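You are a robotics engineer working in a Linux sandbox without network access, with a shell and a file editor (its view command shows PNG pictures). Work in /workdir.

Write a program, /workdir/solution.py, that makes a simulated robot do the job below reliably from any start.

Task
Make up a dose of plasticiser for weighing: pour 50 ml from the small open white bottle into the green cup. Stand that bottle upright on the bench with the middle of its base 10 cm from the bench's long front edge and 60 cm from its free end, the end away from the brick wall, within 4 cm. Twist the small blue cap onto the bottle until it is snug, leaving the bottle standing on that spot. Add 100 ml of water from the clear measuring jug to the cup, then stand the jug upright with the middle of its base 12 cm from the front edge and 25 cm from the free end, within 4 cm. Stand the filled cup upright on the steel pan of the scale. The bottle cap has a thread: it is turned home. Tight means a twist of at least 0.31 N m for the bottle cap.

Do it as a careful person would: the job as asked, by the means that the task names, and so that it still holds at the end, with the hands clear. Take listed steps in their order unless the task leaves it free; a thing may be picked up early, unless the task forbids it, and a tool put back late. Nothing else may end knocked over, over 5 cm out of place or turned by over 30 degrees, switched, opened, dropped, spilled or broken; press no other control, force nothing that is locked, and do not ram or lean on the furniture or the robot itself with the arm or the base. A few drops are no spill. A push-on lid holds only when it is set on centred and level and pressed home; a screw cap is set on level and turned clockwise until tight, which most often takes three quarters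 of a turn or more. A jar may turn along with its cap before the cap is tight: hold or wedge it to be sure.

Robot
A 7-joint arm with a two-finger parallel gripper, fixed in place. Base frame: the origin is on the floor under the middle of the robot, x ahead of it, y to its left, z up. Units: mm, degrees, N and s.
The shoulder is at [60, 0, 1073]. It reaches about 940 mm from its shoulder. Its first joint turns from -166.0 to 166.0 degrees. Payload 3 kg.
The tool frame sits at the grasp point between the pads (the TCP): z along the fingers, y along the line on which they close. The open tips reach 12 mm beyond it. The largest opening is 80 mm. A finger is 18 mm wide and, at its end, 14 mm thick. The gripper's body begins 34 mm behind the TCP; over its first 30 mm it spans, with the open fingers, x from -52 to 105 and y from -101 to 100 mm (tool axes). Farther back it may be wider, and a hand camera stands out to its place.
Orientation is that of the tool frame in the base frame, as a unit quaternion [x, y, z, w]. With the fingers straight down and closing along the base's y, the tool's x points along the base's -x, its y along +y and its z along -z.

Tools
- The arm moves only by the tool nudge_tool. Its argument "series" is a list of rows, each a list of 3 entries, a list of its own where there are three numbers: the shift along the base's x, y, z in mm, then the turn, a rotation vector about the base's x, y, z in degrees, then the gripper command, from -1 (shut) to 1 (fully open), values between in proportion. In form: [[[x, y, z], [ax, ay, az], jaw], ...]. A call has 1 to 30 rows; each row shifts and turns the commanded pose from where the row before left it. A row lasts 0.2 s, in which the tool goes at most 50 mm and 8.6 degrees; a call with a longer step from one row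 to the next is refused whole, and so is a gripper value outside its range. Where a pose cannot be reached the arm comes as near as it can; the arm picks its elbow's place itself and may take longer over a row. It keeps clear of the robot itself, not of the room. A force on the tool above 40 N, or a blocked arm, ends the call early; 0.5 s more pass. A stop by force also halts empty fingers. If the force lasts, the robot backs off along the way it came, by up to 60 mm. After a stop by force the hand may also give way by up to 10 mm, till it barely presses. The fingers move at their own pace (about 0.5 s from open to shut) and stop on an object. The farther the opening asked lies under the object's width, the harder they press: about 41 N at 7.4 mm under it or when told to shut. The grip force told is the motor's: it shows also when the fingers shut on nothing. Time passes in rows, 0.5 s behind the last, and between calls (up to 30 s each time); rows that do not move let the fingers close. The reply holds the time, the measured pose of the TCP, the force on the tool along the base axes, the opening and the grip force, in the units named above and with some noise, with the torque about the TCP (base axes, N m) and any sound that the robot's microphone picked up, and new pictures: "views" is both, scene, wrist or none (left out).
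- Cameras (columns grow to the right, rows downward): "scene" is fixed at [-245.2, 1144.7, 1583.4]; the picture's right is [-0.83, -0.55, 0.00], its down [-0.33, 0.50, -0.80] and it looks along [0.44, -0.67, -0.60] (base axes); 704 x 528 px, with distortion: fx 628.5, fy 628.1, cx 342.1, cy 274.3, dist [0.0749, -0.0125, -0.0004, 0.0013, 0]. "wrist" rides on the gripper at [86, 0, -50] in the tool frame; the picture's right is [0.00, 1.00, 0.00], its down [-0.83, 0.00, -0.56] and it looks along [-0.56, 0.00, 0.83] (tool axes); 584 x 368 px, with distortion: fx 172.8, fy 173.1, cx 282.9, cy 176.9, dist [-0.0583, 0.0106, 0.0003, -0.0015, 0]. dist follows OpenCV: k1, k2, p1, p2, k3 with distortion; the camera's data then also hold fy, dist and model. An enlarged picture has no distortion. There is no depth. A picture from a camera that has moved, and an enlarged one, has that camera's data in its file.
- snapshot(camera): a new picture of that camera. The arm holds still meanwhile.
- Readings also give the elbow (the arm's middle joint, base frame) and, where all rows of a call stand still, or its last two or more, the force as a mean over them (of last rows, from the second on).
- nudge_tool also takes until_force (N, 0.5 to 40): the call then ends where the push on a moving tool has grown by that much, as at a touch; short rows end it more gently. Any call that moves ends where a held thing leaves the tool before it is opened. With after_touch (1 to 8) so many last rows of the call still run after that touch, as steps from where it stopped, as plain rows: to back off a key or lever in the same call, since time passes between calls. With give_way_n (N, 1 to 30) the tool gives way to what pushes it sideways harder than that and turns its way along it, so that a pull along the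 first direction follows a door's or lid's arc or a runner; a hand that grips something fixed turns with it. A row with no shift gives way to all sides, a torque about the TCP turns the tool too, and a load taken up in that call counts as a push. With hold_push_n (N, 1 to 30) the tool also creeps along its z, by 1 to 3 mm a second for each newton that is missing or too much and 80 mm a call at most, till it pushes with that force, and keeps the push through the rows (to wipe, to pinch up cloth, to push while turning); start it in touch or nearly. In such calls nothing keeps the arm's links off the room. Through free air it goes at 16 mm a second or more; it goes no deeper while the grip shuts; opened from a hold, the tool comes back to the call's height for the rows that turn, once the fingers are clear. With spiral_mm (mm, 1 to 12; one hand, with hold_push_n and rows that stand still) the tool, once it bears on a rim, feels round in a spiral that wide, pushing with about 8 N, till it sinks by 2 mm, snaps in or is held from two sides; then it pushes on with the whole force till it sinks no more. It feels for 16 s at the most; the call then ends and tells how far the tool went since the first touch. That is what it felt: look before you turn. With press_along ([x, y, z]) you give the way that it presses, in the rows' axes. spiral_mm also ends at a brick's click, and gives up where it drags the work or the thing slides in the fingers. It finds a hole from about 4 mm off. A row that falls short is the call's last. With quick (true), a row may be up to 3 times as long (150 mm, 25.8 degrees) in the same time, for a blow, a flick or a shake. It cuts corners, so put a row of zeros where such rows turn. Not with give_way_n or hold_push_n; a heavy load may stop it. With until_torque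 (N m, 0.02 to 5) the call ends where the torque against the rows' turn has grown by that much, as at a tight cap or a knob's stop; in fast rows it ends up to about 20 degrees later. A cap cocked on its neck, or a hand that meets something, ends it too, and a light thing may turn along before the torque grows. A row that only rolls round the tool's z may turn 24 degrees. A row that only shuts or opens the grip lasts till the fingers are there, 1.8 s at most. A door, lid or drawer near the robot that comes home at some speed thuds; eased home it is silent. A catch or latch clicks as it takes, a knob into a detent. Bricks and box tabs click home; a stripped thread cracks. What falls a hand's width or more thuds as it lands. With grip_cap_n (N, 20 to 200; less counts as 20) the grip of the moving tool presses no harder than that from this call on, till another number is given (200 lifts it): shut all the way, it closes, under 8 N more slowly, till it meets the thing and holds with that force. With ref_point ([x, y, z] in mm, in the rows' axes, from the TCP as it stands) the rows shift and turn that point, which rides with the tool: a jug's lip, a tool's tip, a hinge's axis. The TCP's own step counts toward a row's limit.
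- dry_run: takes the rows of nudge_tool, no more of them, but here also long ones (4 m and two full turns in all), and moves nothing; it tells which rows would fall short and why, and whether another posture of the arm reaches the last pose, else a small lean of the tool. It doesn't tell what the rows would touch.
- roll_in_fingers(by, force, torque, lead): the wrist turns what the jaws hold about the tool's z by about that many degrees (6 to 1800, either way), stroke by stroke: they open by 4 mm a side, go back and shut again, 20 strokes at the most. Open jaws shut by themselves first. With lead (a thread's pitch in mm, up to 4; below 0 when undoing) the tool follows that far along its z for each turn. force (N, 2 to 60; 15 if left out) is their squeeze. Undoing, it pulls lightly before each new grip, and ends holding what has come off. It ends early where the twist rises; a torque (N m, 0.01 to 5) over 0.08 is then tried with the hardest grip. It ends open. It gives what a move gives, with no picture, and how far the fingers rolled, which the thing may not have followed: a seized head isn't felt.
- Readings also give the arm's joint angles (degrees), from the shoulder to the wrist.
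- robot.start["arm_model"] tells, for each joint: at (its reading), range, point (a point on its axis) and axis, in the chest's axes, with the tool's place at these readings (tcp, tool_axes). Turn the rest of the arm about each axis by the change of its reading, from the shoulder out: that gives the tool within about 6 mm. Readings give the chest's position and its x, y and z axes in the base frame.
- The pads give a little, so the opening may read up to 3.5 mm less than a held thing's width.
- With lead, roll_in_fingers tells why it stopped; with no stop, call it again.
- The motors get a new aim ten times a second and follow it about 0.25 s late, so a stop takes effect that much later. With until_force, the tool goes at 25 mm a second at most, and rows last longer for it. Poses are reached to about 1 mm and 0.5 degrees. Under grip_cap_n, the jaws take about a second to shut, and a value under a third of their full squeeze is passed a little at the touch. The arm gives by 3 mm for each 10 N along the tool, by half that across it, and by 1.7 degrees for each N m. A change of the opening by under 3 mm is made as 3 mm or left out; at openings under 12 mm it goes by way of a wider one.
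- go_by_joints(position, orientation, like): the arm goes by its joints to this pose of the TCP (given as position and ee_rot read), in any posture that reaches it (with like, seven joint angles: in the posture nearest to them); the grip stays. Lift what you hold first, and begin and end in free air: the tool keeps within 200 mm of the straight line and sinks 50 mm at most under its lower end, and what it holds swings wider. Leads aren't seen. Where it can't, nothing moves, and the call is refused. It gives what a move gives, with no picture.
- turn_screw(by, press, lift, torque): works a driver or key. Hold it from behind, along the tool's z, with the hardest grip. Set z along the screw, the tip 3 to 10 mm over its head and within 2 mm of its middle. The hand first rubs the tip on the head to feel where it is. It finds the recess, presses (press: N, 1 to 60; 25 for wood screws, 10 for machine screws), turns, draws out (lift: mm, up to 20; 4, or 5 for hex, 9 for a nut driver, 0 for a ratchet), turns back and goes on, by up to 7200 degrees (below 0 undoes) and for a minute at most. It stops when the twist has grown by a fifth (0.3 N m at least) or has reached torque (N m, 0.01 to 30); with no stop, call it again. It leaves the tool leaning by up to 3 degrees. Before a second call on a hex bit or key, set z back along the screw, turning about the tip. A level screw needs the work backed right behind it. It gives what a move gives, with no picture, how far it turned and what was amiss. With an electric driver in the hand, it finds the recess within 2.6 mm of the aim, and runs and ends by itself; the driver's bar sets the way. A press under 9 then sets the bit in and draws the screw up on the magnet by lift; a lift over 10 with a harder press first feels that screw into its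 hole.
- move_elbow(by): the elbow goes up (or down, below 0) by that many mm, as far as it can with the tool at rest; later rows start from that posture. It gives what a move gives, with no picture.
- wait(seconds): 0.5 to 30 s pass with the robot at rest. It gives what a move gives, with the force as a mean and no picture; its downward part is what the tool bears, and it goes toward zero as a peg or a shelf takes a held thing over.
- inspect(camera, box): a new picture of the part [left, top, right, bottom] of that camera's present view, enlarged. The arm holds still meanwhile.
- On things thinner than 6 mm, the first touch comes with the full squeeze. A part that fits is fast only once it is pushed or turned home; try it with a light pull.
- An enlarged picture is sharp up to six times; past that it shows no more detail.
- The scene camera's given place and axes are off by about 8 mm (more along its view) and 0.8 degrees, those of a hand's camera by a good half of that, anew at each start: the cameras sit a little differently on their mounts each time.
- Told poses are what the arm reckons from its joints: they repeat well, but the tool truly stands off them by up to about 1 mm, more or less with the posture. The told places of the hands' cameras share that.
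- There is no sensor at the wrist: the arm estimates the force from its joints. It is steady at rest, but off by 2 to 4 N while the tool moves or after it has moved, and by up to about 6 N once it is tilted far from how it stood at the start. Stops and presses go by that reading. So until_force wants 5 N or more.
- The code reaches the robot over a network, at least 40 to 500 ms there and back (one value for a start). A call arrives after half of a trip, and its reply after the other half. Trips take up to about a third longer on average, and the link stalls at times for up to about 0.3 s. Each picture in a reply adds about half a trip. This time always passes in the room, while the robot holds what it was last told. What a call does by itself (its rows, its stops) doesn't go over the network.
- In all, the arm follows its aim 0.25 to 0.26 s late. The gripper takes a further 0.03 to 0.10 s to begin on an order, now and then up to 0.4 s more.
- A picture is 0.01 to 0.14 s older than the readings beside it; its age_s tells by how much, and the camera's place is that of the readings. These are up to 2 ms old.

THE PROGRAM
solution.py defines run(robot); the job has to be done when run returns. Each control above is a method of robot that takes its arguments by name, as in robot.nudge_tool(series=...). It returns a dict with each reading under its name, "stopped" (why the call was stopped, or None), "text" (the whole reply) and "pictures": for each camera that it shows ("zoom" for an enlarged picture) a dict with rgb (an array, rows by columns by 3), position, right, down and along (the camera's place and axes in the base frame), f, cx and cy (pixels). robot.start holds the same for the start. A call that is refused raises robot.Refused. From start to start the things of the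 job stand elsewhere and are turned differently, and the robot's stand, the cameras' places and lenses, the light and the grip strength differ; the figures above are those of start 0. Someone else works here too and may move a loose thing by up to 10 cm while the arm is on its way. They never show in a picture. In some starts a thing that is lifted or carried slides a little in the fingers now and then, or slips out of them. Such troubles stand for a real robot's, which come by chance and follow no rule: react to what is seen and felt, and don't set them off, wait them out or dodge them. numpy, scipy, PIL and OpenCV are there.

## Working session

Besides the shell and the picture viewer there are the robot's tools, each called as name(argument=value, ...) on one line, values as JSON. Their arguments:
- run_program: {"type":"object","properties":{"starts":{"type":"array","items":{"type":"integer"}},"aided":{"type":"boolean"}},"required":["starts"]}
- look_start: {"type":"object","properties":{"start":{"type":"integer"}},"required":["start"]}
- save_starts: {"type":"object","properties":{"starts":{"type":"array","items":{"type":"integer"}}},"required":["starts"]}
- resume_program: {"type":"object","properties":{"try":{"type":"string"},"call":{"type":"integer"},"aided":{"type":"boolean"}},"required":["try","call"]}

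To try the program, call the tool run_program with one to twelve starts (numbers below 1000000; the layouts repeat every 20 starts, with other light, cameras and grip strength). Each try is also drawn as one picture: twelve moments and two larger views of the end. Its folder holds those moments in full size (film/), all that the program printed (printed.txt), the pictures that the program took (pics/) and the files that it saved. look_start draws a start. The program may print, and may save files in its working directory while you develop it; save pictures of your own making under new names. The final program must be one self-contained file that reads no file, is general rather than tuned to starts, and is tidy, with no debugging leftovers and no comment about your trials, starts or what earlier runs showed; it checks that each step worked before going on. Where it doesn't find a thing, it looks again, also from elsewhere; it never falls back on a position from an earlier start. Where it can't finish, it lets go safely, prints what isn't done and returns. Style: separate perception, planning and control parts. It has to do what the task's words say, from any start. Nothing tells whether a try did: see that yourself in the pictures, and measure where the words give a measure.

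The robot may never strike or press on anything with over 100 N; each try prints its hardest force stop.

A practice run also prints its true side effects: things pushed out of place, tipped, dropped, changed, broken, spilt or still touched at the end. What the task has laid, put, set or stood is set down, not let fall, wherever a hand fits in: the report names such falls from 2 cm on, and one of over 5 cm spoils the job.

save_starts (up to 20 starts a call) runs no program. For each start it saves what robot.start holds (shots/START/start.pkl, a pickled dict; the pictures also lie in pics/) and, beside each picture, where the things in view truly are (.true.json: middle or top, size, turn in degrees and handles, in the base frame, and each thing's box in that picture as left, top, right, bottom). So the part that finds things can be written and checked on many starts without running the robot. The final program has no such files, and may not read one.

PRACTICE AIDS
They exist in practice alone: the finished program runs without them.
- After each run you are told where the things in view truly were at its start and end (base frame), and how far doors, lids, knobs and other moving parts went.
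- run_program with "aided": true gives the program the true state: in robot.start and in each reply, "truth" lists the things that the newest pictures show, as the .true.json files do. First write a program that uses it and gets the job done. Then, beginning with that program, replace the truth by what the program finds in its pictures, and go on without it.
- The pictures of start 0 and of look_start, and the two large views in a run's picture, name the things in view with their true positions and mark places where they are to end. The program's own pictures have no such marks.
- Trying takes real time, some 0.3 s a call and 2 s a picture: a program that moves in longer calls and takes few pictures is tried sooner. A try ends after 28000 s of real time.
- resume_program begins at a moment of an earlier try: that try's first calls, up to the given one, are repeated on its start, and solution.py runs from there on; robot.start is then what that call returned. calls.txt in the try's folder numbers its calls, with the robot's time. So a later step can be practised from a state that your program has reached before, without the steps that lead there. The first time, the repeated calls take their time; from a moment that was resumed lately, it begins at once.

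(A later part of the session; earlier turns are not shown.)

```bash
cd /workdir && wc -l src/* solution.py && cat src/40_control.py
```

```text
   153 src/10_model.py
   199 src/20_view.py
   216 src/22_things.py
    71 src/24_bench.py
    67 src/26_close.py
   261 src/30_plan.py
   301 src/35_manoeuvre.py
   115 src/40_control.py
   181 src/45_observer.py
   400 src/50_hands.py
   119 src/60_job.py
  2139 solution.py
  4222 total


# ======================================================================================
# Control
# ======================================================================================

OPEN = 80.0
SHUT = 0.0


class Arm:
    """Moves the tool along paths and keeps track of the commanded pose."""

    def __init__(self, robot):
        self.robot = robot
        self.reading = robot.start
        self.aim = self.tool
        self.opening = robot.start["finger_gap"] if robot.start["gripper_force"] < 5.0 else SHUT

    @property
    def tool(self):
        return pose(self.reading["position"], Rotation.from_quat(self.reading["ee_rot"]).as_rotvec(degrees=True))

    @property
    def joints(self):
        return np.radians(self.reading["joint angles"])

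    @property
    def gap(self):
        return self.reading["finger_gap"]

    @property
    def push(self):
        """How hard the tool presses down."""
        return self.reading["force"][2]

    def call(self, control, **arguments):
        try:
            self.reading = getattr(self.robot, control)(**arguments)
        except self.robot.Refused as refusal:
            raise Trouble(f"a move was refused ({refusal})") from refusal

    def send(self, poses, **options):
        """One row for each pose. Gives why the call ended early, or None."""
        jaw = float(np.clip(self.opening / 40.0 - 1.0, -1.0, 1.0))
        before = np.concatenate([self.aim[None], poses[:-1]])
        shifts, turns = poses[:, :3, 3] - before[:, :3, 3], turn_between(before, poses)
        rows = [[shift.round(3).tolist(), turn.round(3).tolist(), jaw] for shift, turn in zip(shifts, turns)]
        self.call("nudge_tool", series=rows, **options)
        cut = self.reading["stopped"] or ("out of reach" if "out of reach" in self.reading["text"] else None)
        self.aim = self.tool if cut else poses[-1].copy()
        return cut

    def glide(self, path, speed=150.0, turn_speed=30.0):
        """Follow a path with a soft start and stop."""
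        path = np.concatenate([self.aim[None], np.reshape(path, (-1, 4, 4))])
        spans = np.maximum(np.linalg.norm(np.diff(path[:, :3, 3], axis=0), axis=1) / speed,
                           np.linalg.norm(turn_between(path[:-1], path[1:]), axis=1) / turn_speed)
        clock = np.concatenate([[0.0], np.cumsum(spans + 1e-6)])
        calls = int(np.ceil(clock[-1] / 5.4))
        count = int(np.ceil(clock[-1] / calls / 0.2)) + (2 if clock[-1] > 0.3 else 0)
        weights = np.minimum(1.0, np.minimum(np.arange(1, count + 1), np.arange(count, 0, -1)) / 3.0)
        for call in range(calls):
            times = (call + np.cumsum(weights) / weights.sum()) * clock[-1] / calls
            place = np.interp(times, clock, np.arange(len(path)))
            piece = np.minimum(place.astype(int), len(path) - 2)
            cut = self.send(blend(path[piece], path[piece + 1], place - piece))
            if cut:
                raise Trouble(f"a move was cut short ({cut})")

    def shift(self, offset, speed=100.0):
        self.glide(pose(offset) @ self.aim, speed)

    def press(self, offset, force=6.0, step=2.0):
        """Creep along an offset until the tool meets something; tells whether it did."""
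        count = int(np.clip(np.ceil(np.linalg.norm(offset) / step), 1, 30))
        path = blend(self.aim, pose(offset) @ self.aim, np.arange(1, count + 1) / count)
        return self.send(path, until_force=force) is not None

    def bear_down(self, force):
        """Lower or raise the aim until the tool presses down with this force; tells whether it does."""
        for _ in range(8):
            step = np.clip((force - self.push) * 0.45, -12.0, 10.0)
            if abs(force - self.push) < max(0.8, 3.0 - 0.1 * force):
                return True
            self.send(np.stack([pose(-step * UP) @ self.aim] * 2))
        return False

    def twist(self, angle, drop=0.0, step=8.0):
        """Turn the tool clockwise about the vertical while it sinks. Gives why that ended early, or None."""
        count = int(np.ceil(abs(angle) / step))
        centre = self.aim[:3, 3]
        return self.send(np.array([pose(centre - share * drop * UP, -share * angle * UP) @ pose(-centre) @ self.aim
                                   for share in np.arange(1, count + 1) / count]))

    def grip(self, opening):
        self.opening = opening
        self.send(np.stack([self.aim] * 2))

    def swing(self, way):
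        """Go by the joints through these postures, in hops short enough to stay on the planned way."""
        for end in way:
            start = self.joints
            hops = int(np.ceil(np.abs(end - start).max() / np.radians(70.0) + 1e-6))
            for hop in range(1, hops + 1):
                joints = start + (end - start) * hop / hops
                target = chain(joints)[0, 7]
                self.call("go_by_joints", position=target[:3, 3].tolist(), like=np.degrees(joints).tolist(),
                          orientation=Rotation.from_matrix(target[:3, :3]).as_quat().tolist())
                self.aim = self.tool
                if self.reading["stopped"]:
                    raise Trouble(f"a move was cut short ({self.reading['stopped']})")

    def rest(self, seconds):
        self.call("wait", seconds=float(seconds))
```

```bash
cd /workdir && cat src/50_hands.py
```

```text
class Lost(Trouble):
    """The thing is no longer held as it was taken."""


class Handler:
    """Takes things up and puts them down, checking by eye and by touch."""

    SLIDE = {"bottle": (3.0, 1.5), "jug": (4.0, 2.5), "cap": (1.0, 2.0)}     # the least shift and turn that count

    def __init__(self, arm, observer, planner):
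        self.arm, self.observer, self.planner, self.scene = arm, observer, planner, planner.scene
        self.grip = None        # how the hand holds something, if it does
        self.key = None         # that thing's stance
        self.origin = None      # where it stood
        self.looks = None       # its pose in the tool as the camera last saw it

    @property
    def held(self):
        """The held thing's name and its present pose."""
        return self.grip.name, self.arm.tool @ self.grip.held

    def go_to_hover(self, plans):
        """Open the fingers and go to the start of the best of these plans. Gives that plan, or None."""
        plans = [plan for plan in plans if plan.hover is not None]
        choice = plans and self.planner.best_way(self.arm.joints, np.array([plan.hover for plan in plans]),
                                                 np.array([plan.merit for plan in plans]), self.arm.gap)
        if not choice:
            return None
        self.arm.grip(plans[choice[0]].grip.opening)
        self.arm.swing(choice[1])
        return plans[choice[0]]

    def pick(self, name, planning):
        """Find a thing, take it up in the best way that planning offers and give that plan."""
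        for _ in range(4):
            self.observer.locate(name)
            self.observer.check_others(name)
            plan = self.go_to_hover(planning())
            if plan is not None and self.take(plan.grip, plan.yaw):
                return plan
        raise Trouble(f"the {name} could not be taken up")

    def take(self, grip, yaw):
        """From the hover go in, grip and lift a little; back out if the thing has moved or isn't held."""
        arm, scene, name = self.arm, self.scene, grip.name
        planned, passed = scene.foot[name], []
        for offset in grip.way_in:
            passed.append(grip.tool_at(upright_key(scene.foot[name], yaw), offset))
            arm.glide(passed[-1], 120.0)
            seen = self.observer.confirm(name, scene.foot[name], yaw, strictness=0.75)
            turned = name == "jug" and abs(wrap(scene.yaw[name] - yaw)) > 8.0
            if not seen or turned or np.linalg.norm(scene.foot[name] - planned) > 9.0:
                break
        else:
            key = upright_key(scene.foot[name], yaw)
            arm.glide(grip.tool_at(key, grip.way_in[-1]))
            if not arm.press(grip.tool_at(key)[:3, 3] - arm.aim[:3, 3], 9.0, 4.0):
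                if self.close_on(grip, self.centred(grip, key) if name == "cap" else key):
                    return True
            arm.grip(grip.opening)
        arm.glide(np.array(passed[::-1]), 120.0)
        return False

    def centred(self, grip, key):
        """Pinch a thing where it lies and come back a quarter turn on, so that it is on the tool's axis."""
        turned = key + [0.0, 0.0, 0.0, 90.0, 0.0]
        self.arm.grip(SHUT)
        self.arm.grip(grip.opening)
        self.arm.glide(np.array([grip.tool_at(each, 25.0 * UP) for each in (key, turned)]), 80.0, 40.0)
        self.arm.glide(grip.tool_at(turned), 30.0)
        return turned

    def close_on(self, grip, key):
        """Shut the fingers and try the hold with a small lift."""
        self.arm.grip(SHUT)
        if not grip.gap[0] <= self.arm.gap <= grip.gap[1]:
            return False
        self.grip, self.key, self.origin, self.looks = copy.copy(grip), key, key[:3], None
        del self.scene.foot[grip.name]
        self.watch_hold()
        self.lift(12.0, 30.0)
        return True

    def lift(self, height, speed=50.0):
        self.carry([np.r_[self.key[:2], max(self.key[2], self.origin[2] + height), self.key[3:]]], speed)

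    def carry(self, keys, speed=120.0, turn_speed=28.0):
        """Take the held thing through key stances."""
        keys = np.array([self.key] + list(keys))
        try:
            self.arm.glide(key_path(keys[None], self.grip.held, 20.0, 4.0)[0], speed, turn_speed)
            self.key = keys[-1]
        except Trouble:
            self.key = key_of(self.held[1], self.key[3])
            raise
        finally:
            self.check_hold()

    def check_hold(self):
        if self.arm.gap < self.grip.gap[0] or "left the tool" in (self.arm.reading["stopped"] or ""):
            name, self.grip = self.grip.name, None
            self.scene.foot[name] = np.r_[self.key[:2], BENCH_Z]
            raise Lost(f"the {name} slipped out of the fingers")

    def watch_hold(self):
        """Look how the thing sits in the fingers and allow for any slide. Tells whether it has slid."""
        name, frame = self.held
        if name not in self.SLIDE:
            return False
        view = self.observer.close_up_of(name, frame[:3, 3], 10.0) if name == "cap" else self.observer.wide()
        before = self.grip.held if self.looks is None else self.looks
        looks, rating, gain = fit_held(view, name, self.arm.tool, before)
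        if self.looks is None:
            self.looks = looks
            return False
        slide = looks @ np.linalg.inv(before)
        moved = np.array([np.linalg.norm(slide[:3, 3]), np.linalg.norm(turn_between(before, looks))])
        if rating < 0.3 or gain < 0.08 or (moved < self.SLIDE[name]).all():
            return False
        self.grip.held, self.looks = slide @ self.grip.held, looks
        return True

    def put_down(self, goal):
        """Carry the held thing to a goal, set it down and draw the hand back."""
        name = self.grip.name
        height = {"cup": CUP_CARRY_HEIGHT, "cap": CAP_CARRY_HEIGHT}.get(name, CARRY_HEIGHT)
        if abs(self.key[4]) < 5.0:
            self.lift(height - (self.origin[2] - BENCH_Z))
        merits, paths = placings(self.planner, self.grip, self.arm.joints[None], self.key[None], goal, height)
        if merits[0] < 0.0:
            raise Trouble(f"there is no free way for the {name}")
        self.carry(paths[0, 1:4])
        self.watch_hold()
        self.carry(paths[0, 4:], 80.0)
        self.set_down(goal[2])

    def set_down(self, level):
        """Lower the held thing until it stands, let go and draw the hand back."""
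        arm, grip = self.arm, self.grip
        self.watch_hold()
        self.carry([np.r_[self.key[:2], level + 25.0, self.key[3], 0.0]], 50.0)
        for _ in range(3):
            touched = arm.press(-45.0 * UP, 8.0, 1.5)
            self.check_hold()
            if touched and self.held[1][2, 3] < level + 4.0:
                break
        if not touched:
            raise Trouble(f"the {grip.name} found nothing to stand on")
        self.scene.foot[grip.name], self.scene.yaw[grip.name] = np.r_[self.held[1][:2, 3], level], self.key[3]
        self.grip = None
        arm.grip(grip.opening)
        turned = stance(upright_key(np.zeros(3), self.key[3]))
        arm.glide(np.array([pose(carried(turned, offset)) @ arm.aim for offset in grip.way_in[::-1]]), 100.0)

    def let_go(self):
        """After a mishap: stand whatever is still in the fingers on the bench and take the hand clear."""
        arm = self.arm
        try:
            if self.grip is not None:
                self.observer.check_others(held=self.held)
                self.put_down(free_spot(self.planner, self.grip.name, np.r_[self.origin[:2], BENCH_Z], 60.0)[0])
                return
        except Trouble:
            if self.grip is not None:
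                self.carry([np.r_[self.key[:4], 0.0]])
                self.scene.foot[self.grip.name], self.grip = np.r_[self.key[:2], BENCH_Z], None
        arm.aim = arm.tool
        if arm.opening == SHUT and arm.gap > 0.6 and arm.reading["gripper_force"] > 5.0:
            for _ in range(5):
                if arm.press(-75.0 * UP, 8.0, 2.5):
                    break
        if arm.opening == SHUT:
            arm.grip(OPEN if arm.gap > 8.0 or arm.tool[2, 2] > -0.7 else 30.0)
        self.draw_back()

    def draw_back(self):
        """Leave along the fingers and rise, unless there is more room straight up."""
        arm = self.arm
        back, rise = -70.0 * arm.tool[:3, 2], max(BENCH_Z + 260.0 - arm.tool[2, 3], 10.0) * UP
        ways = np.array([[pose(offset) @ arm.aim for offset in np.r_[np.linspace(0.0 * first, first, 4), np.linspace(first, last, 6)]]
                         for first, last in ((back, back * [1.0, 1.0, 0.0] + np.maximum(rise, back * UP)), (0.3 * rise, rise))])
        near = tuple(name for name, foot in self.scene.foot.items() if np.linalg.norm((foot - arm.tool[:3, 3])[:2]) < 70.0)
        safety = self.planner.follow(np.array([arm.joints] * 2), ways, arm.gap, touching=near + ("bench",))[0]
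        arm.glide(ways[int(safety[0] < min(safety[1], 0.2))], 80.0)


class Doser:
    """Pours a dose into the cup in dips, each a little steeper than the last, and reads the level between them."""

    FIRST_TILT = {"bottle": 60.0, "jug": 42.0}      # up to which even a well filled vessel keeps everything
    SHARE = 0.85                                    # of what is missing that one dip is to pour
    CLOSE_ENOUGH = 2.5
    DRAIN_TIME = 7.0

    def __init__(self, handler, name, amount):
        self.handler, self.name, self.amount = handler, name, amount
        self.arm, self.observer, self.scene = handler.arm, handler.observer, handler.scene
        self.tilt = self.FIRST_TILT[name]           # the steepest at which the vessel has run dry
        self.before = None                          # what the cup held at first
        self.poured = 0.0

    @property
    def done(self):
        return self.poured > self.amount - self.CLOSE_ENOUGH

    def pour(self, goal):
        """With the vessel in the hand, pour until the dose is in the cup."""
        handler = self.handler
        pouring, course = Pouring(handler.planner, handler.grip, goal), None
        handler.lift(CARRY_HEIGHT)
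        for _ in range(40):
            if course is None:
                course = self.go_to_gauge(pouring)
            if handler.watch_hold():
                leans = key_of(handler.held[1], handler.key[3])[4] - handler.key[4]
                self.tilt += min(leans, 0.0) - 1.5 * (self.poured > 0.0)
                handler.carry([pouring.gauge_key(*course)], 50.0, 10.0)
            if not self.gauge():
                course = None
            elif self.done:
                return
            elif self.tilt > pouring.high - 1.0:
                raise Trouble(f"the {self.name} has run empty after {self.poured:.0f} ml")
            else:
                self.dip(pouring, *course)
        raise Trouble(f"only {self.poured:.0f} ml have come out of the {self.name}")

    def go_to_gauge(self, pouring):
        """Choose the heading to pour in and go where the camera looks into the cup: (yaw, side)."""
        merit, _, yaw, side = pouring.headings(self.arm.joints[None], self.handler.key[None])
        if merit < 0.0:
            raise Trouble(f"there is no room to pour from the {self.name}")
        self.handler.carry(pouring.to_gauge(self.handler.key, yaw, side)[1:])
        return yaw, side

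    def gauge(self):
        """Read how much has been poured. If the cup has been moved, find it again instead and say no."""
        handler, cup = self.handler, self.scene.foot["cup"]
        view = self.observer.confirm("cup", cup, reach=12.0, held=handler.held)
        if view is None:
            if not self.observer.spot("cup", held=handler.held):
                aside = handler.key + np.r_[90.0 * heading(bearing(handler.key[:3] - cup)) + 40.0 * UP, 0.0, 0.0]
                if handler.grip.rate(handler.planner, self.arm.joints, [[handler.key, aside]])[0][0] > 0.0:
                    handler.carry([aside])
                if not self.observer.spot("cup", held=handler.held):
                    raise Trouble("the cup is no longer in view")
            return False
        volume = cup_volume(read_level(view, self.scene.foot["cup"]))
        self.before = volume if self.before is None else self.before
        self.poured = volume - self.before
        return True

    def dip(self, pouring, yaw, side):
        """Tilt the vessel over the cup, let it run dry at that tilt and come back."""
        handler = self.handler
        tilt = next_tilt(self.name, self.tilt, self.SHARE * (self.amount - self.poured))
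        way = pouring.dip(yaw, side, max(self.tilt - 5.0, pouring.low))
        handler.carry(way[1:])
        handler.carry(pouring.tilting(yaw, handler.key[4], tilt - 0.8), turn_speed=4.0)
        lag = handler.key[4] - key_of(handler.held[1], yaw)[4]
        handler.carry([pour_key(self.name, pouring.cup, yaw, tilt + lag)], turn_speed=2.0)
        self.arm.rest(self.DRAIN_TIME)
        self.tilt = max(self.tilt, key_of(handler.held[1], yaw)[4])
        handler.carry(pouring.tilting(yaw, handler.key[4], way[-1][4]) + way[::-1])


class Capper:
    """Sets the cap on the bottle, runs it down its thread and tightens it."""

    RUNNING_PUSH = 12.0
    FIRM_PUSH = 37.5        # the bench's friction under this push is what holds the bottle against the twist
    PECKS = np.vstack([np.zeros((1, 3)), circle(1.2, 6), circle(2.2, 12)])

    def __init__(self, handler):
        self.handler = handler
        self.arm, self.observer, self.planner, self.scene = handler.arm, handler.observer, handler.planner, handler.scene
        self.grip = cap_grip()
        self.seated = None      # the height of the cap's lower edge as it first sat on the neck
        self.height = None      # and as it sits now
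        self.twist = 0.0
        self.begun = False

    @property
    def roll(self):
        return np.degrees(self.arm.joints[6])

    def set_on(self):
        """Fetch the cap and seat it level on the neck."""
        handler = self.handler
        handler.pick("cap", lambda: cap_plans(self.planner))
        handler.lift(CAP_CARRY_HEIGHT, 80.0)
        over = upright_key(self.scene.foot["bottle"], handler.key[3], CAP_CARRY_HEIGHT)
        if handler.grip.rate(self.planner, self.arm.joints, [[handler.key, over]])[0][0] < 0.0:
            raise Trouble("there is no free way for the cap")
        handler.carry([over])
        self.seat(self.sight_mouth())
        self.scene.capped = True
        handler.grip = None

    def sight_mouth(self):
        """The middle of the mouth, seen from two sides so that the camera's own errors cancel."""
        handler, feet = self.handler, []
        for turn in (self.roll - STROKE[0] - 180.0, 180.0):
            handler.carry([handler.key + [0.0, 0.0, 0.0, turn, 0.0]], turn_speed=40.0)
            foot = self.scene.foot["bottle"]
            view = self.observer.close_up(foot + circle(MOUTH_RADIUS + 12.0, 12) + HEIGHT["bottle"] * UP)
            foot, rating = fit_mouth(view, foot)
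            if rating < 0.5:
                raise Trouble("the bottle's mouth is not where it stood")
            feet.append(foot)
        self.scene.foot["bottle"] = np.mean(feet, 0)
        return self.scene.foot["bottle"] + HEIGHT["bottle"] * UP

    def seat(self, mouth):
        """Lower the cap over the neck; where it meets the rim, lift it and try again close by."""
        handler, yaw = self.handler, self.handler.key[3]
        handler.watch_hold()
        for offset in self.PECKS:
            handler.carry([upright_key(mouth + offset, yaw, 4.0)], 40.0)
            handler.carry([upright_key(mouth + offset, yaw, -4.5)], 10.0)
            if self.arm.tool[2, 3] - self.arm.aim[2, 3] < 1.4:
                self.arm.bear_down(self.RUNNING_PUSH)
                self.seated = self.height = handler.held[1][2, 3]
                if self.seated < mouth[2] - 6.0:
                    return
                self.arm.bear_down(0.0)
            handler.carry([upright_key(mouth + offset, yaw, 4.0)], 30.0)
        handler.lift(CAP_CARRY_HEIGHT)
        raise Trouble("the cap does not go over the neck")

    def take_hold(self):
        """Come back to a cap that already sits on the bottle."""
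        foot = np.r_[self.observer.locate("bottle")[:2], self.height]
        if self.handler.go_to_hover(plans_over_cap(self.planner, foot)) is None:
            raise Trouble("there is no free way to the cap")
        self.regrip()

    def release(self):
        self.arm.shift((self.arm.tool[2, 3] - self.arm.aim[2, 3]) * UP, 30.0)
        self.arm.grip(self.grip.opening)

    def regrip(self):
        """Let go, turn back to the start of a stroke and grip the cap anew, level and at its nominal height."""
        arm = self.arm
        self.release()
        foot = np.r_[self.scene.foot["bottle"][:2], self.height]
        yaw = bearing(arm.aim[:3, 0])
        keys = [upright_key(foot, yaw + turn, lift) for turn, lift in ((0.0, 5.0), (self.roll - STROKE[0], 5.0))]
        arm.glide(key_path([keys[:1] + keys], self.grip.held)[0], 60.0, 40.0)
        if arm.press(-5.0 * UP, 9.0):
            raise Trouble("the fingers met the bottle")
        arm.grip(SHUT)
        if not self.grip.gap[0] <= arm.gap <= self.grip.gap[1]:
            raise Trouble("the fingers missed the cap")

    def run_down(self):
        """Turn the cap under a light push until it sinks no more."""
        arm, angle = self.arm, 70.0
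        for _ in range(14):
            if self.roll + angle > STROKE[1] + 10.0:
                self.regrip()
            arm.bear_down(self.RUNNING_PUSH)
            before, full = arm.tool[2, 3], THREAD_LEAD * angle / 360.0
            cut = arm.twist(angle, full)
            sunk = before - arm.tool[2, 3]
            self.height -= sunk
            if not cut and sunk < 0.45 * full and self.height < self.seated - 3.0:
                return
        raise Trouble("the cap does not run down its thread")

    def tighten(self):
        """Press the bottle onto the bench and turn until it has been dragged round for a while."""
        arm, twists = self.arm, []
        self.regrip()
        lowest = arm.tool[2, 3] - 6.0
        for _ in range(40):
            if arm.tool[2, 3] < lowest or self.roll > STROKE[1]:
                self.regrip()
            if arm.bear_down(self.FIRM_PUSH) and not arm.twist(5.0, step=2.5):
                twists.append(arm.reading["wrist_torque"][2])
            self.twist = np.mean(twists[-10:] or 0.0)
            if len(twists) >= 16 and self.twist > TIGHT:
                return
        raise Trouble(f"the cap's twist came to only {self.twist:.2f} N m")

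    def close(self):
        """Do what is left to do of the capping, and take the hand clear."""
        if self.scene.capped:
            self.take_hold()
        else:
            self.set_on()
            self.regrip()
        try:
            self.run_down()
            self.tighten()
        finally:
            self.release()
            self.arm.shift(90.0 * UP)
```

```bash
cd /workdir && cat src/60_job.py dev/tail_log.py dev/tail_cap.py
```

```text
# ======================================================================================
# The job
# ======================================================================================

class Job:
    """The steps of the task. Each can be begun again after a mishap and goes on from where it was."""

    TRIES = 5
    LEAST_ROOM = 14.0

    def __init__(self, robot):
        self.arm, self.scene = Arm(robot), Scene()
        self.planner = Planner(self.scene)
        self.observer = Observer(self.arm, self.planner)
        self.handler = Handler(self.arm, self.observer, self.planner)
        self.capper = Capper(self.handler)
        self.dosers = {"bottle": Doser(self.handler, "bottle", PLASTICISER_DOSE), "jug": Doser(self.handler, "jug", WATER_DOSE)}

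    def steps(self):
        return [("find the bench and the things", self.observer.survey),
                ("pour the plasticiser", lambda: self.dose("bottle")),
                ("stand the bottle on its spot", lambda: self.stand("bottle")),
                ("cap the bottle", self.cap),
                ("add the water", lambda: self.dose("jug")),
                ("stand the jug on its spot", lambda: self.stand("jug")),
                ("stand the cup on the scale", self.weigh),
                ("check that all is in place", self.check)]

    def attempt(self, step):
        """Do a step, and after a mishap free the hand and begin it again. Gives what the step reports."""
        for left in range(self.TRIES - 1, -1, -1):
            try:
                return step()
            except Trouble as trouble:
                print(f"Mishap: {trouble}.")
                self.free_hand()
                if not left:
                    raise

    def free_hand(self):
        try:
            self.handler.let_go()
        except Trouble as trouble:
            print(f"Mishap while letting go: {trouble}.")

    def goal_of(self, name):
        """Where a vessel is to stand; the cup is moved away first if it is in the way."""
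        spot = self.scene.bench.point(*SPOTS[name])
        if free_spot(self.planner, name, spot)[1] < self.LEAST_ROOM and self.scene.foot["cup"][2] < PAN_Z:
            if self.handler.grip is not None:
                self.handler.let_go()
            plan = self.handler.pick("cup", lambda: cup_plans(self.planner, [clear_place(self.planner)]))
            self.handler.put_down(plan.goal)
        goal, room = free_spot(self.planner, name, spot)
        if room < 5.0:
            raise Trouble(f"the {name}'s spot is not free")
        return goal

    def take_vessel(self, name):
        """Have a vessel in the hand; gives where it is to stand."""
        goal = self.goal_of(name)
        if self.handler.grip is None:
            self.handler.pick(name, lambda: vessel_plans(self.planner, name, goal))
        return goal

    def dose(self, name):
        doser = self.dosers[name]
        try:
            doser.pour(self.take_vessel(name))
        except Trouble:
            doser.tilt -= 2.0 * (doser.poured > 0.0)
            raise
        return f"{doser.poured:.0f} ml"

    def miss(self, name):
        """Look how far a vessel stands from its spot."""
        return np.linalg.norm(self.observer.locate(name) - self.scene.bench.point(*SPOTS[name]))

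    def stand(self, name):
        for _ in range(3):
            if self.handler.grip is None and (miss := self.miss(name)) < SPOT_TOLERANCE - 10.0:
                return f"{miss:.0f} mm off"
            self.handler.put_down(self.take_vessel(name))
        raise Trouble(f"the {name} does not stay on its spot")

    def cap(self):
        if self.capper.begun:
            self.stand("bottle")
        self.capper.begun = True
        self.capper.close()
        return f"{self.capper.twist:.2f} N m, " + self.stand("bottle")

    def weigh(self):
        scene = self.scene
        goals = [scene.pan - nearer * heading(scene.bench.yaw + 90.0) for nearer in (0.0, 20.0, 40.0, 55.0)]
        for _ in range(3):
            if scene.foot["cup"][2] == PAN_Z:
                offset = np.abs(scene.bench.local(self.observer.locate("cup")) - scene.bench.local(scene.pan))[:2]
                if (offset + OUTLINE["cup"][0, 0] < np.array(PAN_SIZE) / 2.0).all():
                    return f"{np.linalg.norm(offset):.0f} mm from the pan's middle"
            self.handler.put_down(self.handler.pick("cup", lambda: cup_plans(self.planner, goals)).goal)
        raise Trouble("the cup does not stay on the pan")

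    def check(self):
        return ", ".join(f"{name} {self.stand(name)}" for name in SPOTS)


def run(robot):
    job = Job(robot)
    steps = job.steps()
    for index, (title, step) in enumerate(steps):
        try:
            report = job.attempt(step)
        except Trouble:
            print("Not done: " + "; ".join(title for title, _ in steps[index:]) + ".")
            return
        print(f"Done: {title}" + (f" ({report})." if report else "."))
import pickle, traceback
np.set_printoptions(precision=2,suppress=True,linewidth=200)
class Log:
    def __init__(s,robot):
        s._r=robot; s.start=robot.start; s.Refused=robot.Refused; s.log=[('start',{},s._strip(robot.start))]; s.notes=[]
    def _strip(s,r):
        d={k:v for k,v in r.items() if k!='pictures'}
        d['cams']={c:{k:v for k,v in p.items() if k!='rgb'} for c,p in r.get('pictures',{}).items()}
        return d
    def __getattr__(s,n):
        f=getattr(s._r,n)
        def g(**k):
            r=f(**k); s.log.append((n,k,s._strip(r)))
            if r.get('heard'): note('HEARD',r['heard'])
            if r.get('stopped') and 'until_force' not in k: note('STOP',r['stopped'][:90],r.get('force'))
            return r
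        return g
_S={}
def note(*a): _S['f'].write(f"{len(_S['r'].log)-1} "+' '.join(str(x) for x in a)+'\n'); _S['f'].flush()
def _wrap(owner,name,after):
    f=owner[name] if isinstance(owner,dict) else getattr(owner,name)
    def g(*a,**k):
        r=f(*a,**k); after(r,*a,**k); return r
    if isinstance(owner,dict): owner[name]=g
    else: setattr(owner,name,g)
_G=globals()
_wrap(_G,'fit_held',lambda r,v,n,t,h: note('held',n,(r[0]@np.linalg.inv(h))[:3,3].round(1),turn_between(h,r[0]).round(1)[1],round(r[1],2),round(r[2],2)))
_wrap(_G,'fit_thing',lambda r,v,n,f,yaw=None,reach=6.: note(' fit',n,(r[0]-f)[:2].round(1),round(r[1],1),round(r[2],2)) if v.lens[0,0]>180 and _S['j'].scene.pan is not None else None)
_wrap(_G,'fit_mouth',lambda r,v,f: note('mouth',r[0][:2],(r[0]-f)[:2],round(r[1],2)))
_wrap(_G,'read_level',lambda r,v,c: note('level',round(r,2),round(cup_volume(r),1)))
_wrap(Handler,'watch_hold',lambda r,h: note('SLID') if r else None)
_wrap(Handler,'go_to_hover',lambda r,h,p: note('plan',r and (r.grip.name,round(r.merit,2),np.linalg.inv(r.grip.held)[:3,3].round(),r.yaw)))
_wrap(Handler,'close_on',lambda r,h,g,k: (note('close',g.name,r,h.arm.gap,h.arm.reading['gripper_force']),_S.setdefault('held',[]).append((len(_S['r'].log),g.name,g.held))))
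_wrap(Doser,'dip',lambda r,d,*a: note('dip',d.name,round(d.tilt,2)))
_wrap(Arm,'twist',lambda r,a,*x,**k: note('twist',x,a.reading['position'],a.reading['force'],a.reading['wrist_torque'],a.reading['joint angles'][6],a.gap))
_wrap(Capper,'seat',lambda r,c,m: note('seated',c.seated,c.handler.key[:2]-m[:2]))
_wrap(Job,'attempt',lambda r,j,s: note('STEP',r,'t',j.arm.reading['t']))
_wrap(Job,'__init__',lambda r,j,robot: _S.update(j=j))
_run=run
def run(robot):
    robot=Log(robot); _S.update(r=robot,f=open('notes.txt','w'))
    try: _G.get('dev_run',_run)(robot)
    except Exception: print(traceback.format_exc()[-900:])
    finally:
        pickle.dump(robot.log,open('log.pkl','wb')); j=_S['j']; np.save('mount.npy',j.observer.mount.error)
        pickle.dump(dict(held=_S.get('held'),foot=j.scene.foot,yaw=j.scene.yaw,pan=j.scene.pan,bench=j.scene.bench and (j.scene.bench.frame,j.scene.bench.yaw)),open('state.pkl','wb'))
def dev_run(robot):
    job=Job(robot); job.observer.survey()
    h=job.handler
    print(job.attempt(lambda: job.stand('bottle')))
    job.TRIES=2
    print(job.attempt(job.cap))
```

```bash
cd /workdir && cat src/10_model.py src/45_observer.py
```

```text
"""Dose plasticiser and water into the green cup, cap the bottle and stand the cup on the scale.

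The file has five parts: the known shapes, perception, planning, control, and the job itself.
Lengths are in mm, angles in degrees (joint angles in radians), volumes in ml.
"""
import collections
import copy
import itertools

import cv2
import numpy as np
from scipy.ndimage import map_coordinates
from scipy.optimize import least_squares
from scipy.spatial.transform import Rotation

# ======================================================================================
# The task and the shapes of its things
# ======================================================================================

PLASTICISER_DOSE = 50.0
WATER_DOSE = 100.0
SPOTS = {"bottle": (600.0, 100.0), "jug": (250.0, 120.0)}       # from the bench's free end, from its front edge
SPOT_TOLERANCE = 40.0
TIGHT = 0.31                        # N m

BENCH_Z = 850.0
PAN_Z = 955.0
PAN_SIZE = (316.0, 230.0)
SCALE_FRONT = (196.0, 36.0)         # the housing's front edge: ahead of the pan's middle, over the bench

# Outlines of the round things as (radius, height) from the foot up.
OUTLINE = {
    "bottle": np.array([[35.0, 0.0], [35.0, 113.0], [16.4, 144.0], [16.4, 165.0]]),
    "cup": np.array([[39.0, 0.0], [51.85, 85.0]]),
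    "jug": np.array([[50.0, 0.0], [60.0, 145.0]]),
    "cap": np.array([[19.0, 0.0], [19.0, 16.0]]),
}
HEIGHT = {name: outline[-1, 1] for name, outline in OUTLINE.items()}
INNER = {"bottle": np.array([[33.5, 3.0], [33.5, 113.0], [14.0, 144.0], [14.0, 165.0]]),
         "jug": np.array([[47.5, 4.0], [57.5, 145.0]])}
CAP_HOME = 152.0                    # the height of the cap's lower edge when it is screwed down
THREAD_LEAD = 6.0
JUG_SPOUT = 70.5                    # the spout's tip from the jug's axis
JUG_HANDLE = (89.0, 102.5, 10.0)    # inner and outer face from the axis, half width
JUG_HANDLE_Z = (27.0, 138.0)

UP = np.array([0.0, 0.0, 1.0])


class Trouble(Exception):
    """A step did not work out."""


def heading(angle):
    """Level unit vector(s) at this angle from the base's x."""
    angle = np.radians(angle)
    return np.stack([np.cos(angle), np.sin(angle), np.zeros_like(angle)], -1)


def bearing(vector):
    return float(np.degrees(np.arctan2(vector[1], vector[0])))


def wrap(angle):
    return (angle + 180.0) % 360.0 - 180.0


def pose(position=(0.0, 0.0, 0.0), turn=(0.0, 0.0, 0.0)):
    """4 x 4 pose from a position and a rotation vector."""
    result = np.eye(4)
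    result[:3, :3] = Rotation.from_rotvec(turn, degrees=True).as_matrix()
    result[:3, 3] = position
    return result


def aimed_pose(position, z, x):
    """Pose with its z along one direction and its x as near to another as can be."""
    z = np.asarray(z, float) / np.linalg.norm(z)
    x = np.asarray(x, float) - z * (z @ x)
    x /= np.linalg.norm(x)
    result = pose(position)
    result[:3, :3] = np.column_stack([x, np.cross(z, x), z])
    return result


def stance(keys):
    """Pose(s) of a vessel from (x, y, z, yaw, tilt): its foot, where it pours to, how far it leans."""
    keys = np.asarray(keys, float)
    yaw, tilt = np.radians(keys[..., 3]), np.radians(keys[..., 4])
    cy, sy, ct, st = np.cos(yaw), np.sin(yaw), np.cos(tilt), np.sin(tilt)
    result = np.zeros(keys.shape[:-1] + (4, 4))
    result[..., :3, 0] = np.stack([cy * ct, sy * ct, -st], -1)
    result[..., :3, 1] = np.stack([-sy, cy, 0 * cy], -1)
    result[..., :3, 2] = np.stack([cy * st, sy * st, ct], -1)
    result[..., :3, 3] = keys[..., :3]
    result[..., 3, 3] = 1.0
    return result


def key_of(frame, yaw):
    """The stance nearest to a pose, its yaw taken near a given one."""
    yaw = yaw + wrap(bearing(frame[:3, 1]) - 90.0 - yaw)
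    return np.r_[frame[:3, 3], yaw, np.degrees(np.arctan2(frame[:3, 2] @ heading(yaw), frame[2, 2]))]


def carried(frame, points):
    """Points given in a frame, expressed in that frame's parent."""
    return np.asarray(points, float) @ frame[:3, :3].T + frame[:3, 3]


def turn_between(start, end):
    """Rotation vector(s) in the base's axes that lead from one pose to the other."""
    relative = end[..., :3, :3] @ np.swapaxes(start[..., :3, :3], -1, -2)
    return Rotation.from_matrix(relative.reshape(-1, 3, 3)).as_rotvec(degrees=True).reshape(relative.shape[:-1])


def blend(start, end, shares):
    """Poses on the straight way between two poses."""
    shares = np.asarray(shares, float)[:, None]
    result = np.tile(np.eye(4), (len(shares), 1, 1))
    result[:, :3, 3] = start[..., :3, 3] + shares * (end[..., :3, 3] - start[..., :3, 3])
    result[:, :3, :3] = (Rotation.from_rotvec(shares * turn_between(start, end), degrees=True).as_matrix()
                         @ start[..., :3, :3])
    return result


def circle(radius, count, start=0.0, end=360.0):
    return radius * heading(np.linspace(start, end, count, endpoint=False))


class Bench:
    """The bench's own axes: u from the free end along the front edge, v from that edge inward."""

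    def __init__(self, corner, yaw):
        self.yaw = yaw
        self.frame = pose([corner[0], corner[1], BENCH_Z], [0.0, 0.0, yaw])

    def point(self, u, v, height=0.0):
        return carried(self.frame, [u, v, height])

    def local(self, points):
        return (np.asarray(points) - self.frame[:3, 3]) @ self.frame[:3, :3]


class Scene:
    """What is known of the workplace: the bench, the pan's middle, and each thing's foot and yaw."""

    def __init__(self, bench=None):
        self.bench = bench
        self.pan = None
        self.foot = {}
        self.yaw = {}
        self.capped = False


class Observer:
    """Takes the hand's camera to where it can see, and keeps the scene up to date."""

    LOOK_HEIGHT = 370.0
    ALONG_THE_BENCH = (250.0, 500.0, 750.0, 1000.0)

    def __init__(self, arm, planner):
        self.arm, self.planner, self.scene = arm, planner, planner.scene
        self.mount = Mount()
        self.camera = self.view_of(arm.robot.start["pictures"]["wrist"])
        self.in_tool = np.linalg.inv(arm.tool) @ self.camera.told
        self.yaws = []

    def view_of(self, picture):
        return View(picture, self.mount, self.arm.tool, self.arm.gap)

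    def wide(self):
        return self.view_of(self.arm.robot.snapshot(camera="wrist")["pictures"]["wrist"])

    def enlarged(self, low, high):
        size = np.array(self.camera.hidden.shape[::-1])
        half = np.clip((np.clip(high, 0, size) - np.clip(low, 0, size)) / 2.0, size / 12.0, size / 2.0)
        middle = np.clip((np.clip(high, 0, size) + np.clip(low, 0, size)) / 2.0, half, size - half)
        box = np.round(np.r_[middle - half, middle + half]).astype(int).tolist()
        return self.view_of(self.arm.robot.inspect(camera="wrist", box=box)["pictures"]["zoom"])

    def doubled(self):
        """The middle of the picture, twice as large."""
        size = np.array(self.camera.hidden.shape[::-1])
        return self.enlarged(size * 0.24, size * 0.74)

    def close_up(self, points):
        self.camera.told = self.arm.tool @ self.in_tool
        pixels = self.camera.project(points)
        return self.enlarged(pixels.min(0) - 4.0, pixels.max(0) + 4.0)

    def close_up_of(self, name, foot, margin=16.0):
        extra = 40.0 * (name == "jug")
        return self.close_up(np.vstack([foot + circle(radius + margin + extra * (height > 0.0), 12) + height * UP
                                        for radius, height in OUTLINE[name]]))

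    def go_to_view(self, camera, target):
        """Aim the camera at a target, turned otherwise than for the last looks; tells whether it could."""
        way = self.planner.way_to_view(self.arm.joints, camera, target, self.arm.gap, self.yaws[-3:])
        if way is not None:
            self.arm.swing(way)
            self.yaws.append(bearing((self.arm.tool @ self.in_tool)[:3, 1]))
        return way is not None

    def go_over(self, place, height=LOOK_HEIGHT):
        """Look down on a place, from nearer to the robot if it must be."""
        inward = heading(bearing(ARM_FOOT - place))
        return any(self.go_to_view(place + (height + rise) * UP + back * inward, place)
                   for rise, back in ((0.0, 0.0), (0.0, 90.0), (60.0, -60.0), (0.0, 180.0)))

    # ---- the things of the job

    def face(self, name):
        """What a thing is told by, and how high over its foot that is: a capped bottle by its cap."""
        return ("cap", CAP_HOME * UP) if name == "bottle" and self.scene.capped else (name, 0.0 * UP)

    def confirm(self, name, foot, yaw=None, reach=8.0, held=None, strictness=1.0):
        """Take a close look where a thing should stand and note it if it does. Gives that picture, or None."""
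        shape, rise = self.face(name)
        view = self.close_up_of(shape, foot + rise)
        if held is not None:
            view = view.without_thing(*held)
        foot, yaw, rating = fit_thing(view, shape, foot + rise, yaw, reach)
        if rating < strictness * LEAST_SUPPORT[shape] or (shape == "bottle" and not has_dark_mouth(view, foot)):
            return None
        self.scene.foot[name], self.scene.yaw[name] = foot - rise, yaw
        return view

    def spot(self, name, view=None, held=None):
        """Seek a thing from where the arm is; tells whether it was seen."""
        scene = self.scene
        if name in scene.foot and self.confirm(name, scene.foot[name], held=held):
            return True
        view = view or self.wide()
        if held is not None:
            view = view.without_thing(*held)
        shape, rise = self.face(name)
        level = scene.foot[name][2] if name in scene.foot else BENCH_Z
        frame = pose(rise + (level - BENCH_Z) * UP) @ (scene.bench.frame if scene.bench else pose(BENCH_Z * UP))
        x, y, _ = eye_in(frame, view)
        ys = np.arange(10.0, 340.0, 2.0) if scene.bench and level < PAN_Z else np.arange(y - 350.0, y + 350.0, 2.0)
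        found = likely_feet(view, shape, frame, np.arange(x - 350.0, x + 350.0, 2.0), ys)
        return any(self.confirm(name, foot - rise, reach=12.0, held=held)
                   for foot, _, rating in found if rating > 0.6 * LEAST_SUPPORT[shape])

    def locate(self, name):
        """Find a thing from above: where it was last seen, else anywhere along the bench."""
        scene = self.scene
        places = [scene.bench.point(u, 140.0) for u in self.ALONG_THE_BENCH]
        if name in scene.foot:
            places = [scene.foot[name]] + sorted(places, key=lambda place: np.linalg.norm(place - scene.foot[name]))
        for place in places:
            if self.go_over(place) and self.spot(name):
                if np.linalg.norm(scene.foot[name] - place) < 60.0 or not self.go_over(scene.foot[name]) or self.spot(name):
                    return scene.foot[name]
        raise Trouble(f"the {name} is not to be seen")

    def check_others(self, name=None, held=None):
        """Follow up the other things in view that no longer stand where they stood."""
        view = self.wide() if held is None else self.wide().without_thing(*held)
        for other, foot in list(self.scene.foot.items()):
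            shape, rise = self.face(other)
            shows = np.isfinite(view.sample("light", foot + rise + circle(40.0, 8) + HEIGHT[shape] * UP)).all()
            if other != name and shows:
                if fit_thing(view, shape, foot + rise, self.scene.yaw.get(other))[2] < 0.8 * LEAST_SUPPORT[shape]:
                    self.spot(other, view, held)

    # ---- the first look round

    def find_cup(self):
        """Bring the camera over the cup, led by the start pictures or else by a look round."""
        level, span = pose(BENCH_Z * UP), np.arange(-900.0, 1000.0, 6.0)
        found = [each for view in (View(self.arm.robot.start["pictures"]["scene"]), self.camera)
                 for each in likely_feet(view, "cup", level, span, span)]
        places = [foot for foot, _, rating in sorted(found, key=lambda each: -each[2])[:2] if rating > 0.4]
        around = bearing(self.arm.tool[:3, 3] - ARM_FOOT) + np.array([0.0, 50.0, -50.0, 100.0, -100.0])
        places += list(ARM_FOOT * [1.0, 1.0, 0.0] + BENCH_Z * UP + 430.0 * heading(around))
        for place in places:
            if self.go_over(place, 420.0) and self.spot("cup"):
                if np.linalg.norm(self.scene.foot["cup"] - place) < 100.0 or self.go_over(self.scene.foot["cup"], 420.0):
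                    return
        raise Trouble("the cup is not to be seen")

    def find_bench(self):
        """Find the front edge from over the cup and follow it to the free end. Gives the pictures taken."""
        cup, views = self.scene.foot["cup"], []
        for _ in range(3):
            views += [self.doubled(), self.wide()]
            bench, rating = find_front(views[-1], cup)
            if rating > 0.4:
                break
            self.go_over(cup, 450.0)
        else:
            raise Trouble("the bench's front edge is not to be seen")
        self.scene.bench = Bench(bench.point(-900.0, 0.0), bench.yaw)
        for along in (-260.0, -400.0, -150.0, -520.0):
            if self.go_over(bench.point(along, 140.0), 390.0):
                views += [self.doubled(), self.wide()]
                corner, rating = find_corner(views[-1:], bench)
                if rating > 0.53:
                    self.scene.bench = corner
                    return views
        raise Trouble("the bench's free end is not to be seen")

    def find_pan(self):
        bench = self.scene.bench
        for u, v, height in ((340.0, 260.0, 430.0), (450.0, 290.0, 440.0), (260.0, 230.0, 470.0)):
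            if self.go_to_view(bench.point(u, v, height), bench.point(u, 520.0, PAN_Z - BENCH_Z)):
                pan, rating = find_pan([self.wide()], bench)
                if rating > 0.6:
                    self.scene.pan = pan
                    return
        raise Trouble("the scale's pan is not to be seen")

    def survey(self):
        """Find the bench, the pan and all things of the job, and learn how the camera sits."""
        scene = self.scene
        self.find_cup()
        views = self.find_bench()
        self.mount.learn(views[::2], scene.bench)
        self.spot("jug", views[-1])
        self.find_pan()
        for u, height in ((760.0, 390.0), (580.0, 310.0)):
            if self.go_over(scene.bench.point(u, 130.0), height):
                views += [self.doubled(), self.wide()]
                self.mount.learn(views[-2:-1], scene.bench)
                for name in ("bottle", "cap"):
                    if name not in scene.foot:
                        self.spot(name, views[-1])
        scene.bench = refit_bench(views[1::2], scene.bench)
        self.spot("cup", views[-1])
        for name in ("jug", "cap", "bottle"):
            if name not in scene.foot:
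                self.locate(name)
```

run_program(starts=[26,5], aided=true)

```text
start 26: the program ran to its end; ended at 376 s after 255 calls; force stops 13, the hardest at 41 N; side effects: none; picture: runs/017_start26/film.png
truly, at the start (base frame, mm): plasticiser bottle middle [484.0, 329.0, 932.0], turned -120.0 degrees; mixing cup middle [230.0, 340.0, 893.0], turned 0.0 degrees; front of the bench top [650.0, 340.0, 850.0], turned 0.0 degrees; measuring jug middle [85.0, 340.0, 922.0], turned 0.0 degrees; bench scale pan top [90.0, 780.0, 955.0], turned 0.0 degrees; mortar dropping middle [350.0, 520.0, 861.0], turned 100.0 degrees; bottle cap middle [600.0, 330.0, 858.0], turned 0.0 degrees; half brick middle [470.0, 555.0, 878.0], turned 8.0 degrees; masonry sponge middle [220.0, 520.0, 873.0]
truly, at the end (base frame, mm): plasticiser bottle middle [375.0, 308.0, 932.0], turned 145.0 degrees; mixing cup middle [230.0, 340.0, 893.0], turned 0.0 degrees; front of the bench top [650.0, 340.0, 850.0], turned 0.0 degrees; measuring jug middle [85.0, 340.0, 922.0], turned 0.0 degrees; bench scale pan top [90.0, 780.0, 955.0], turned 0.0 degrees; bottle cap middle [375.0, 308.0, 1010.0], turned 98.0 degrees; mortar dropping middle [350.0, 520.0, 861.0], turned 100.0 degrees; masonry sponge middle [220.0, 520.0, 873.0]; half brick middle [470.0, 555.0, 878.0], turned 8.0 degrees; bench scale tare button middle [150.0, 616.0, 914.0], slid to -0.0 (shut 0.0, open 2.0)
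truly, parts that move: bench scale tare button slides from 0 (shut) to 2 (open) mm: -0 at the start, -0 to -0 on the way, -0 at the end; power isolator turns from -90 (shut) to 0 (open) degrees: 0 at the start, 0 to 0 on the way, 0 at the end; belt direction switch turns from -40 (shut) to 40 (open) degrees: 40 at the start, 40 to 40 on the way, 40 at the end; belt speed dial turns from -60 (shut) to 60 (open) degrees: 0 at the start, 0 to 0 on the way, 0 at the end
1 mm off
Mishap: the cap does not run down its thread.
Mishap: the fingers missed the cap.
Traceback (most recent call last):
  File "solution.py", line 2127, in run
    try: _G.get('dev_run',_run)(robot)
         ~~~~~~~~~~~~~~~~~~~~~~^^^^^^^
  File "solution.py", line 2139, in dev_run
    print(job.attempt(job.cap))
          ~~~~~~~~~~~^^^^^^^^^
  File "solution.py", line 2108, in g
    r=f(*a,**k); after(r,*a,**k); return r
  File "solution.py", line 1999, in attempt
    return step()
  File "solution.py", line 2056, in cap
    self.capper.close()
    ~~~~~~~~~~~~~~~~~^^
  File "solution.py", line 1961, in close
    self.tighten()
    ~~~~~~~~~~~~^^
  File "solution.py", line 1944, in tighten
    self.regrip()
    ~~~~~~~~~~~^^
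  File "solution.py", line 1920, in regrip
    raise Trouble("the fingers missed the cap")
<run_path>.Trouble: the fingers missed the cap

start 5: the program ran to its end; ended at 231 s after 149 calls; force stops 1, the hardest at 41 N; side effects: none; picture: runs/017_start5/film.png
truly, at the start (base frame, mm): plasticiser bottle middle [547.0, 440.0, 932.0], turned 10.0 degrees; mixing cup middle [280.0, 426.0, 893.0], turned 0.0 degrees; front of the bench top [700.0, 440.0, 850.0], turned 0.0 degrees; measuring jug middle [144.0, 438.0, 922.0], turned -96.0 degrees; bench scale pan top [140.0, 866.0, 955.0], turned 0.0 degrees
truly, at the end (base frame, mm): plasticiser bottle middle [408.0, 412.0, 932.0], turned -132.0 degrees; mixing cup middle [280.0, 426.0, 893.0], turned 0.0 degrees; front of the bench top [700.0, 440.0, 850.0], turned 0.0 degrees; measuring jug middle [144.0, 438.0, 922.0], turned -96.0 degrees; bench scale pan top [140.0, 866.0, 955.0], turned 0.0 degrees; bottle cap middle [408.0, 412.0, 1010.0], turned 28.0 degrees; mortar dropping middle [400.0, 606.0, 861.0], turned 100.0 degrees; half brick middle [520.0, 641.0, 878.0], turned 8.0 degrees; masonry sponge middle [270.0, 606.0, 873.0]; face brick middle [710.0, 651.0, 878.0], turned -4.0 degrees
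truly, parts that move: bench scale tare button slides from 0 (shut) to 2 (open) mm: -0 at the start, -0 to -0 on the way, -0 at the end; power isolator turns from -90 (shut) to 0 (open) degrees: 0 at the start, 0 to 0 on the way, 0 at the end; belt direction switch turns from -40 (shut) to 40 (open) degrees: 40 at the start, 40 to 40 on the way, 40 at the end; mortar pump slides from 0 (shut) to 35 (open) mm: -0 at the start, -0 to -0 on the way, -0 at the end
2 mm off
0.36 N m, 4 mm off
```

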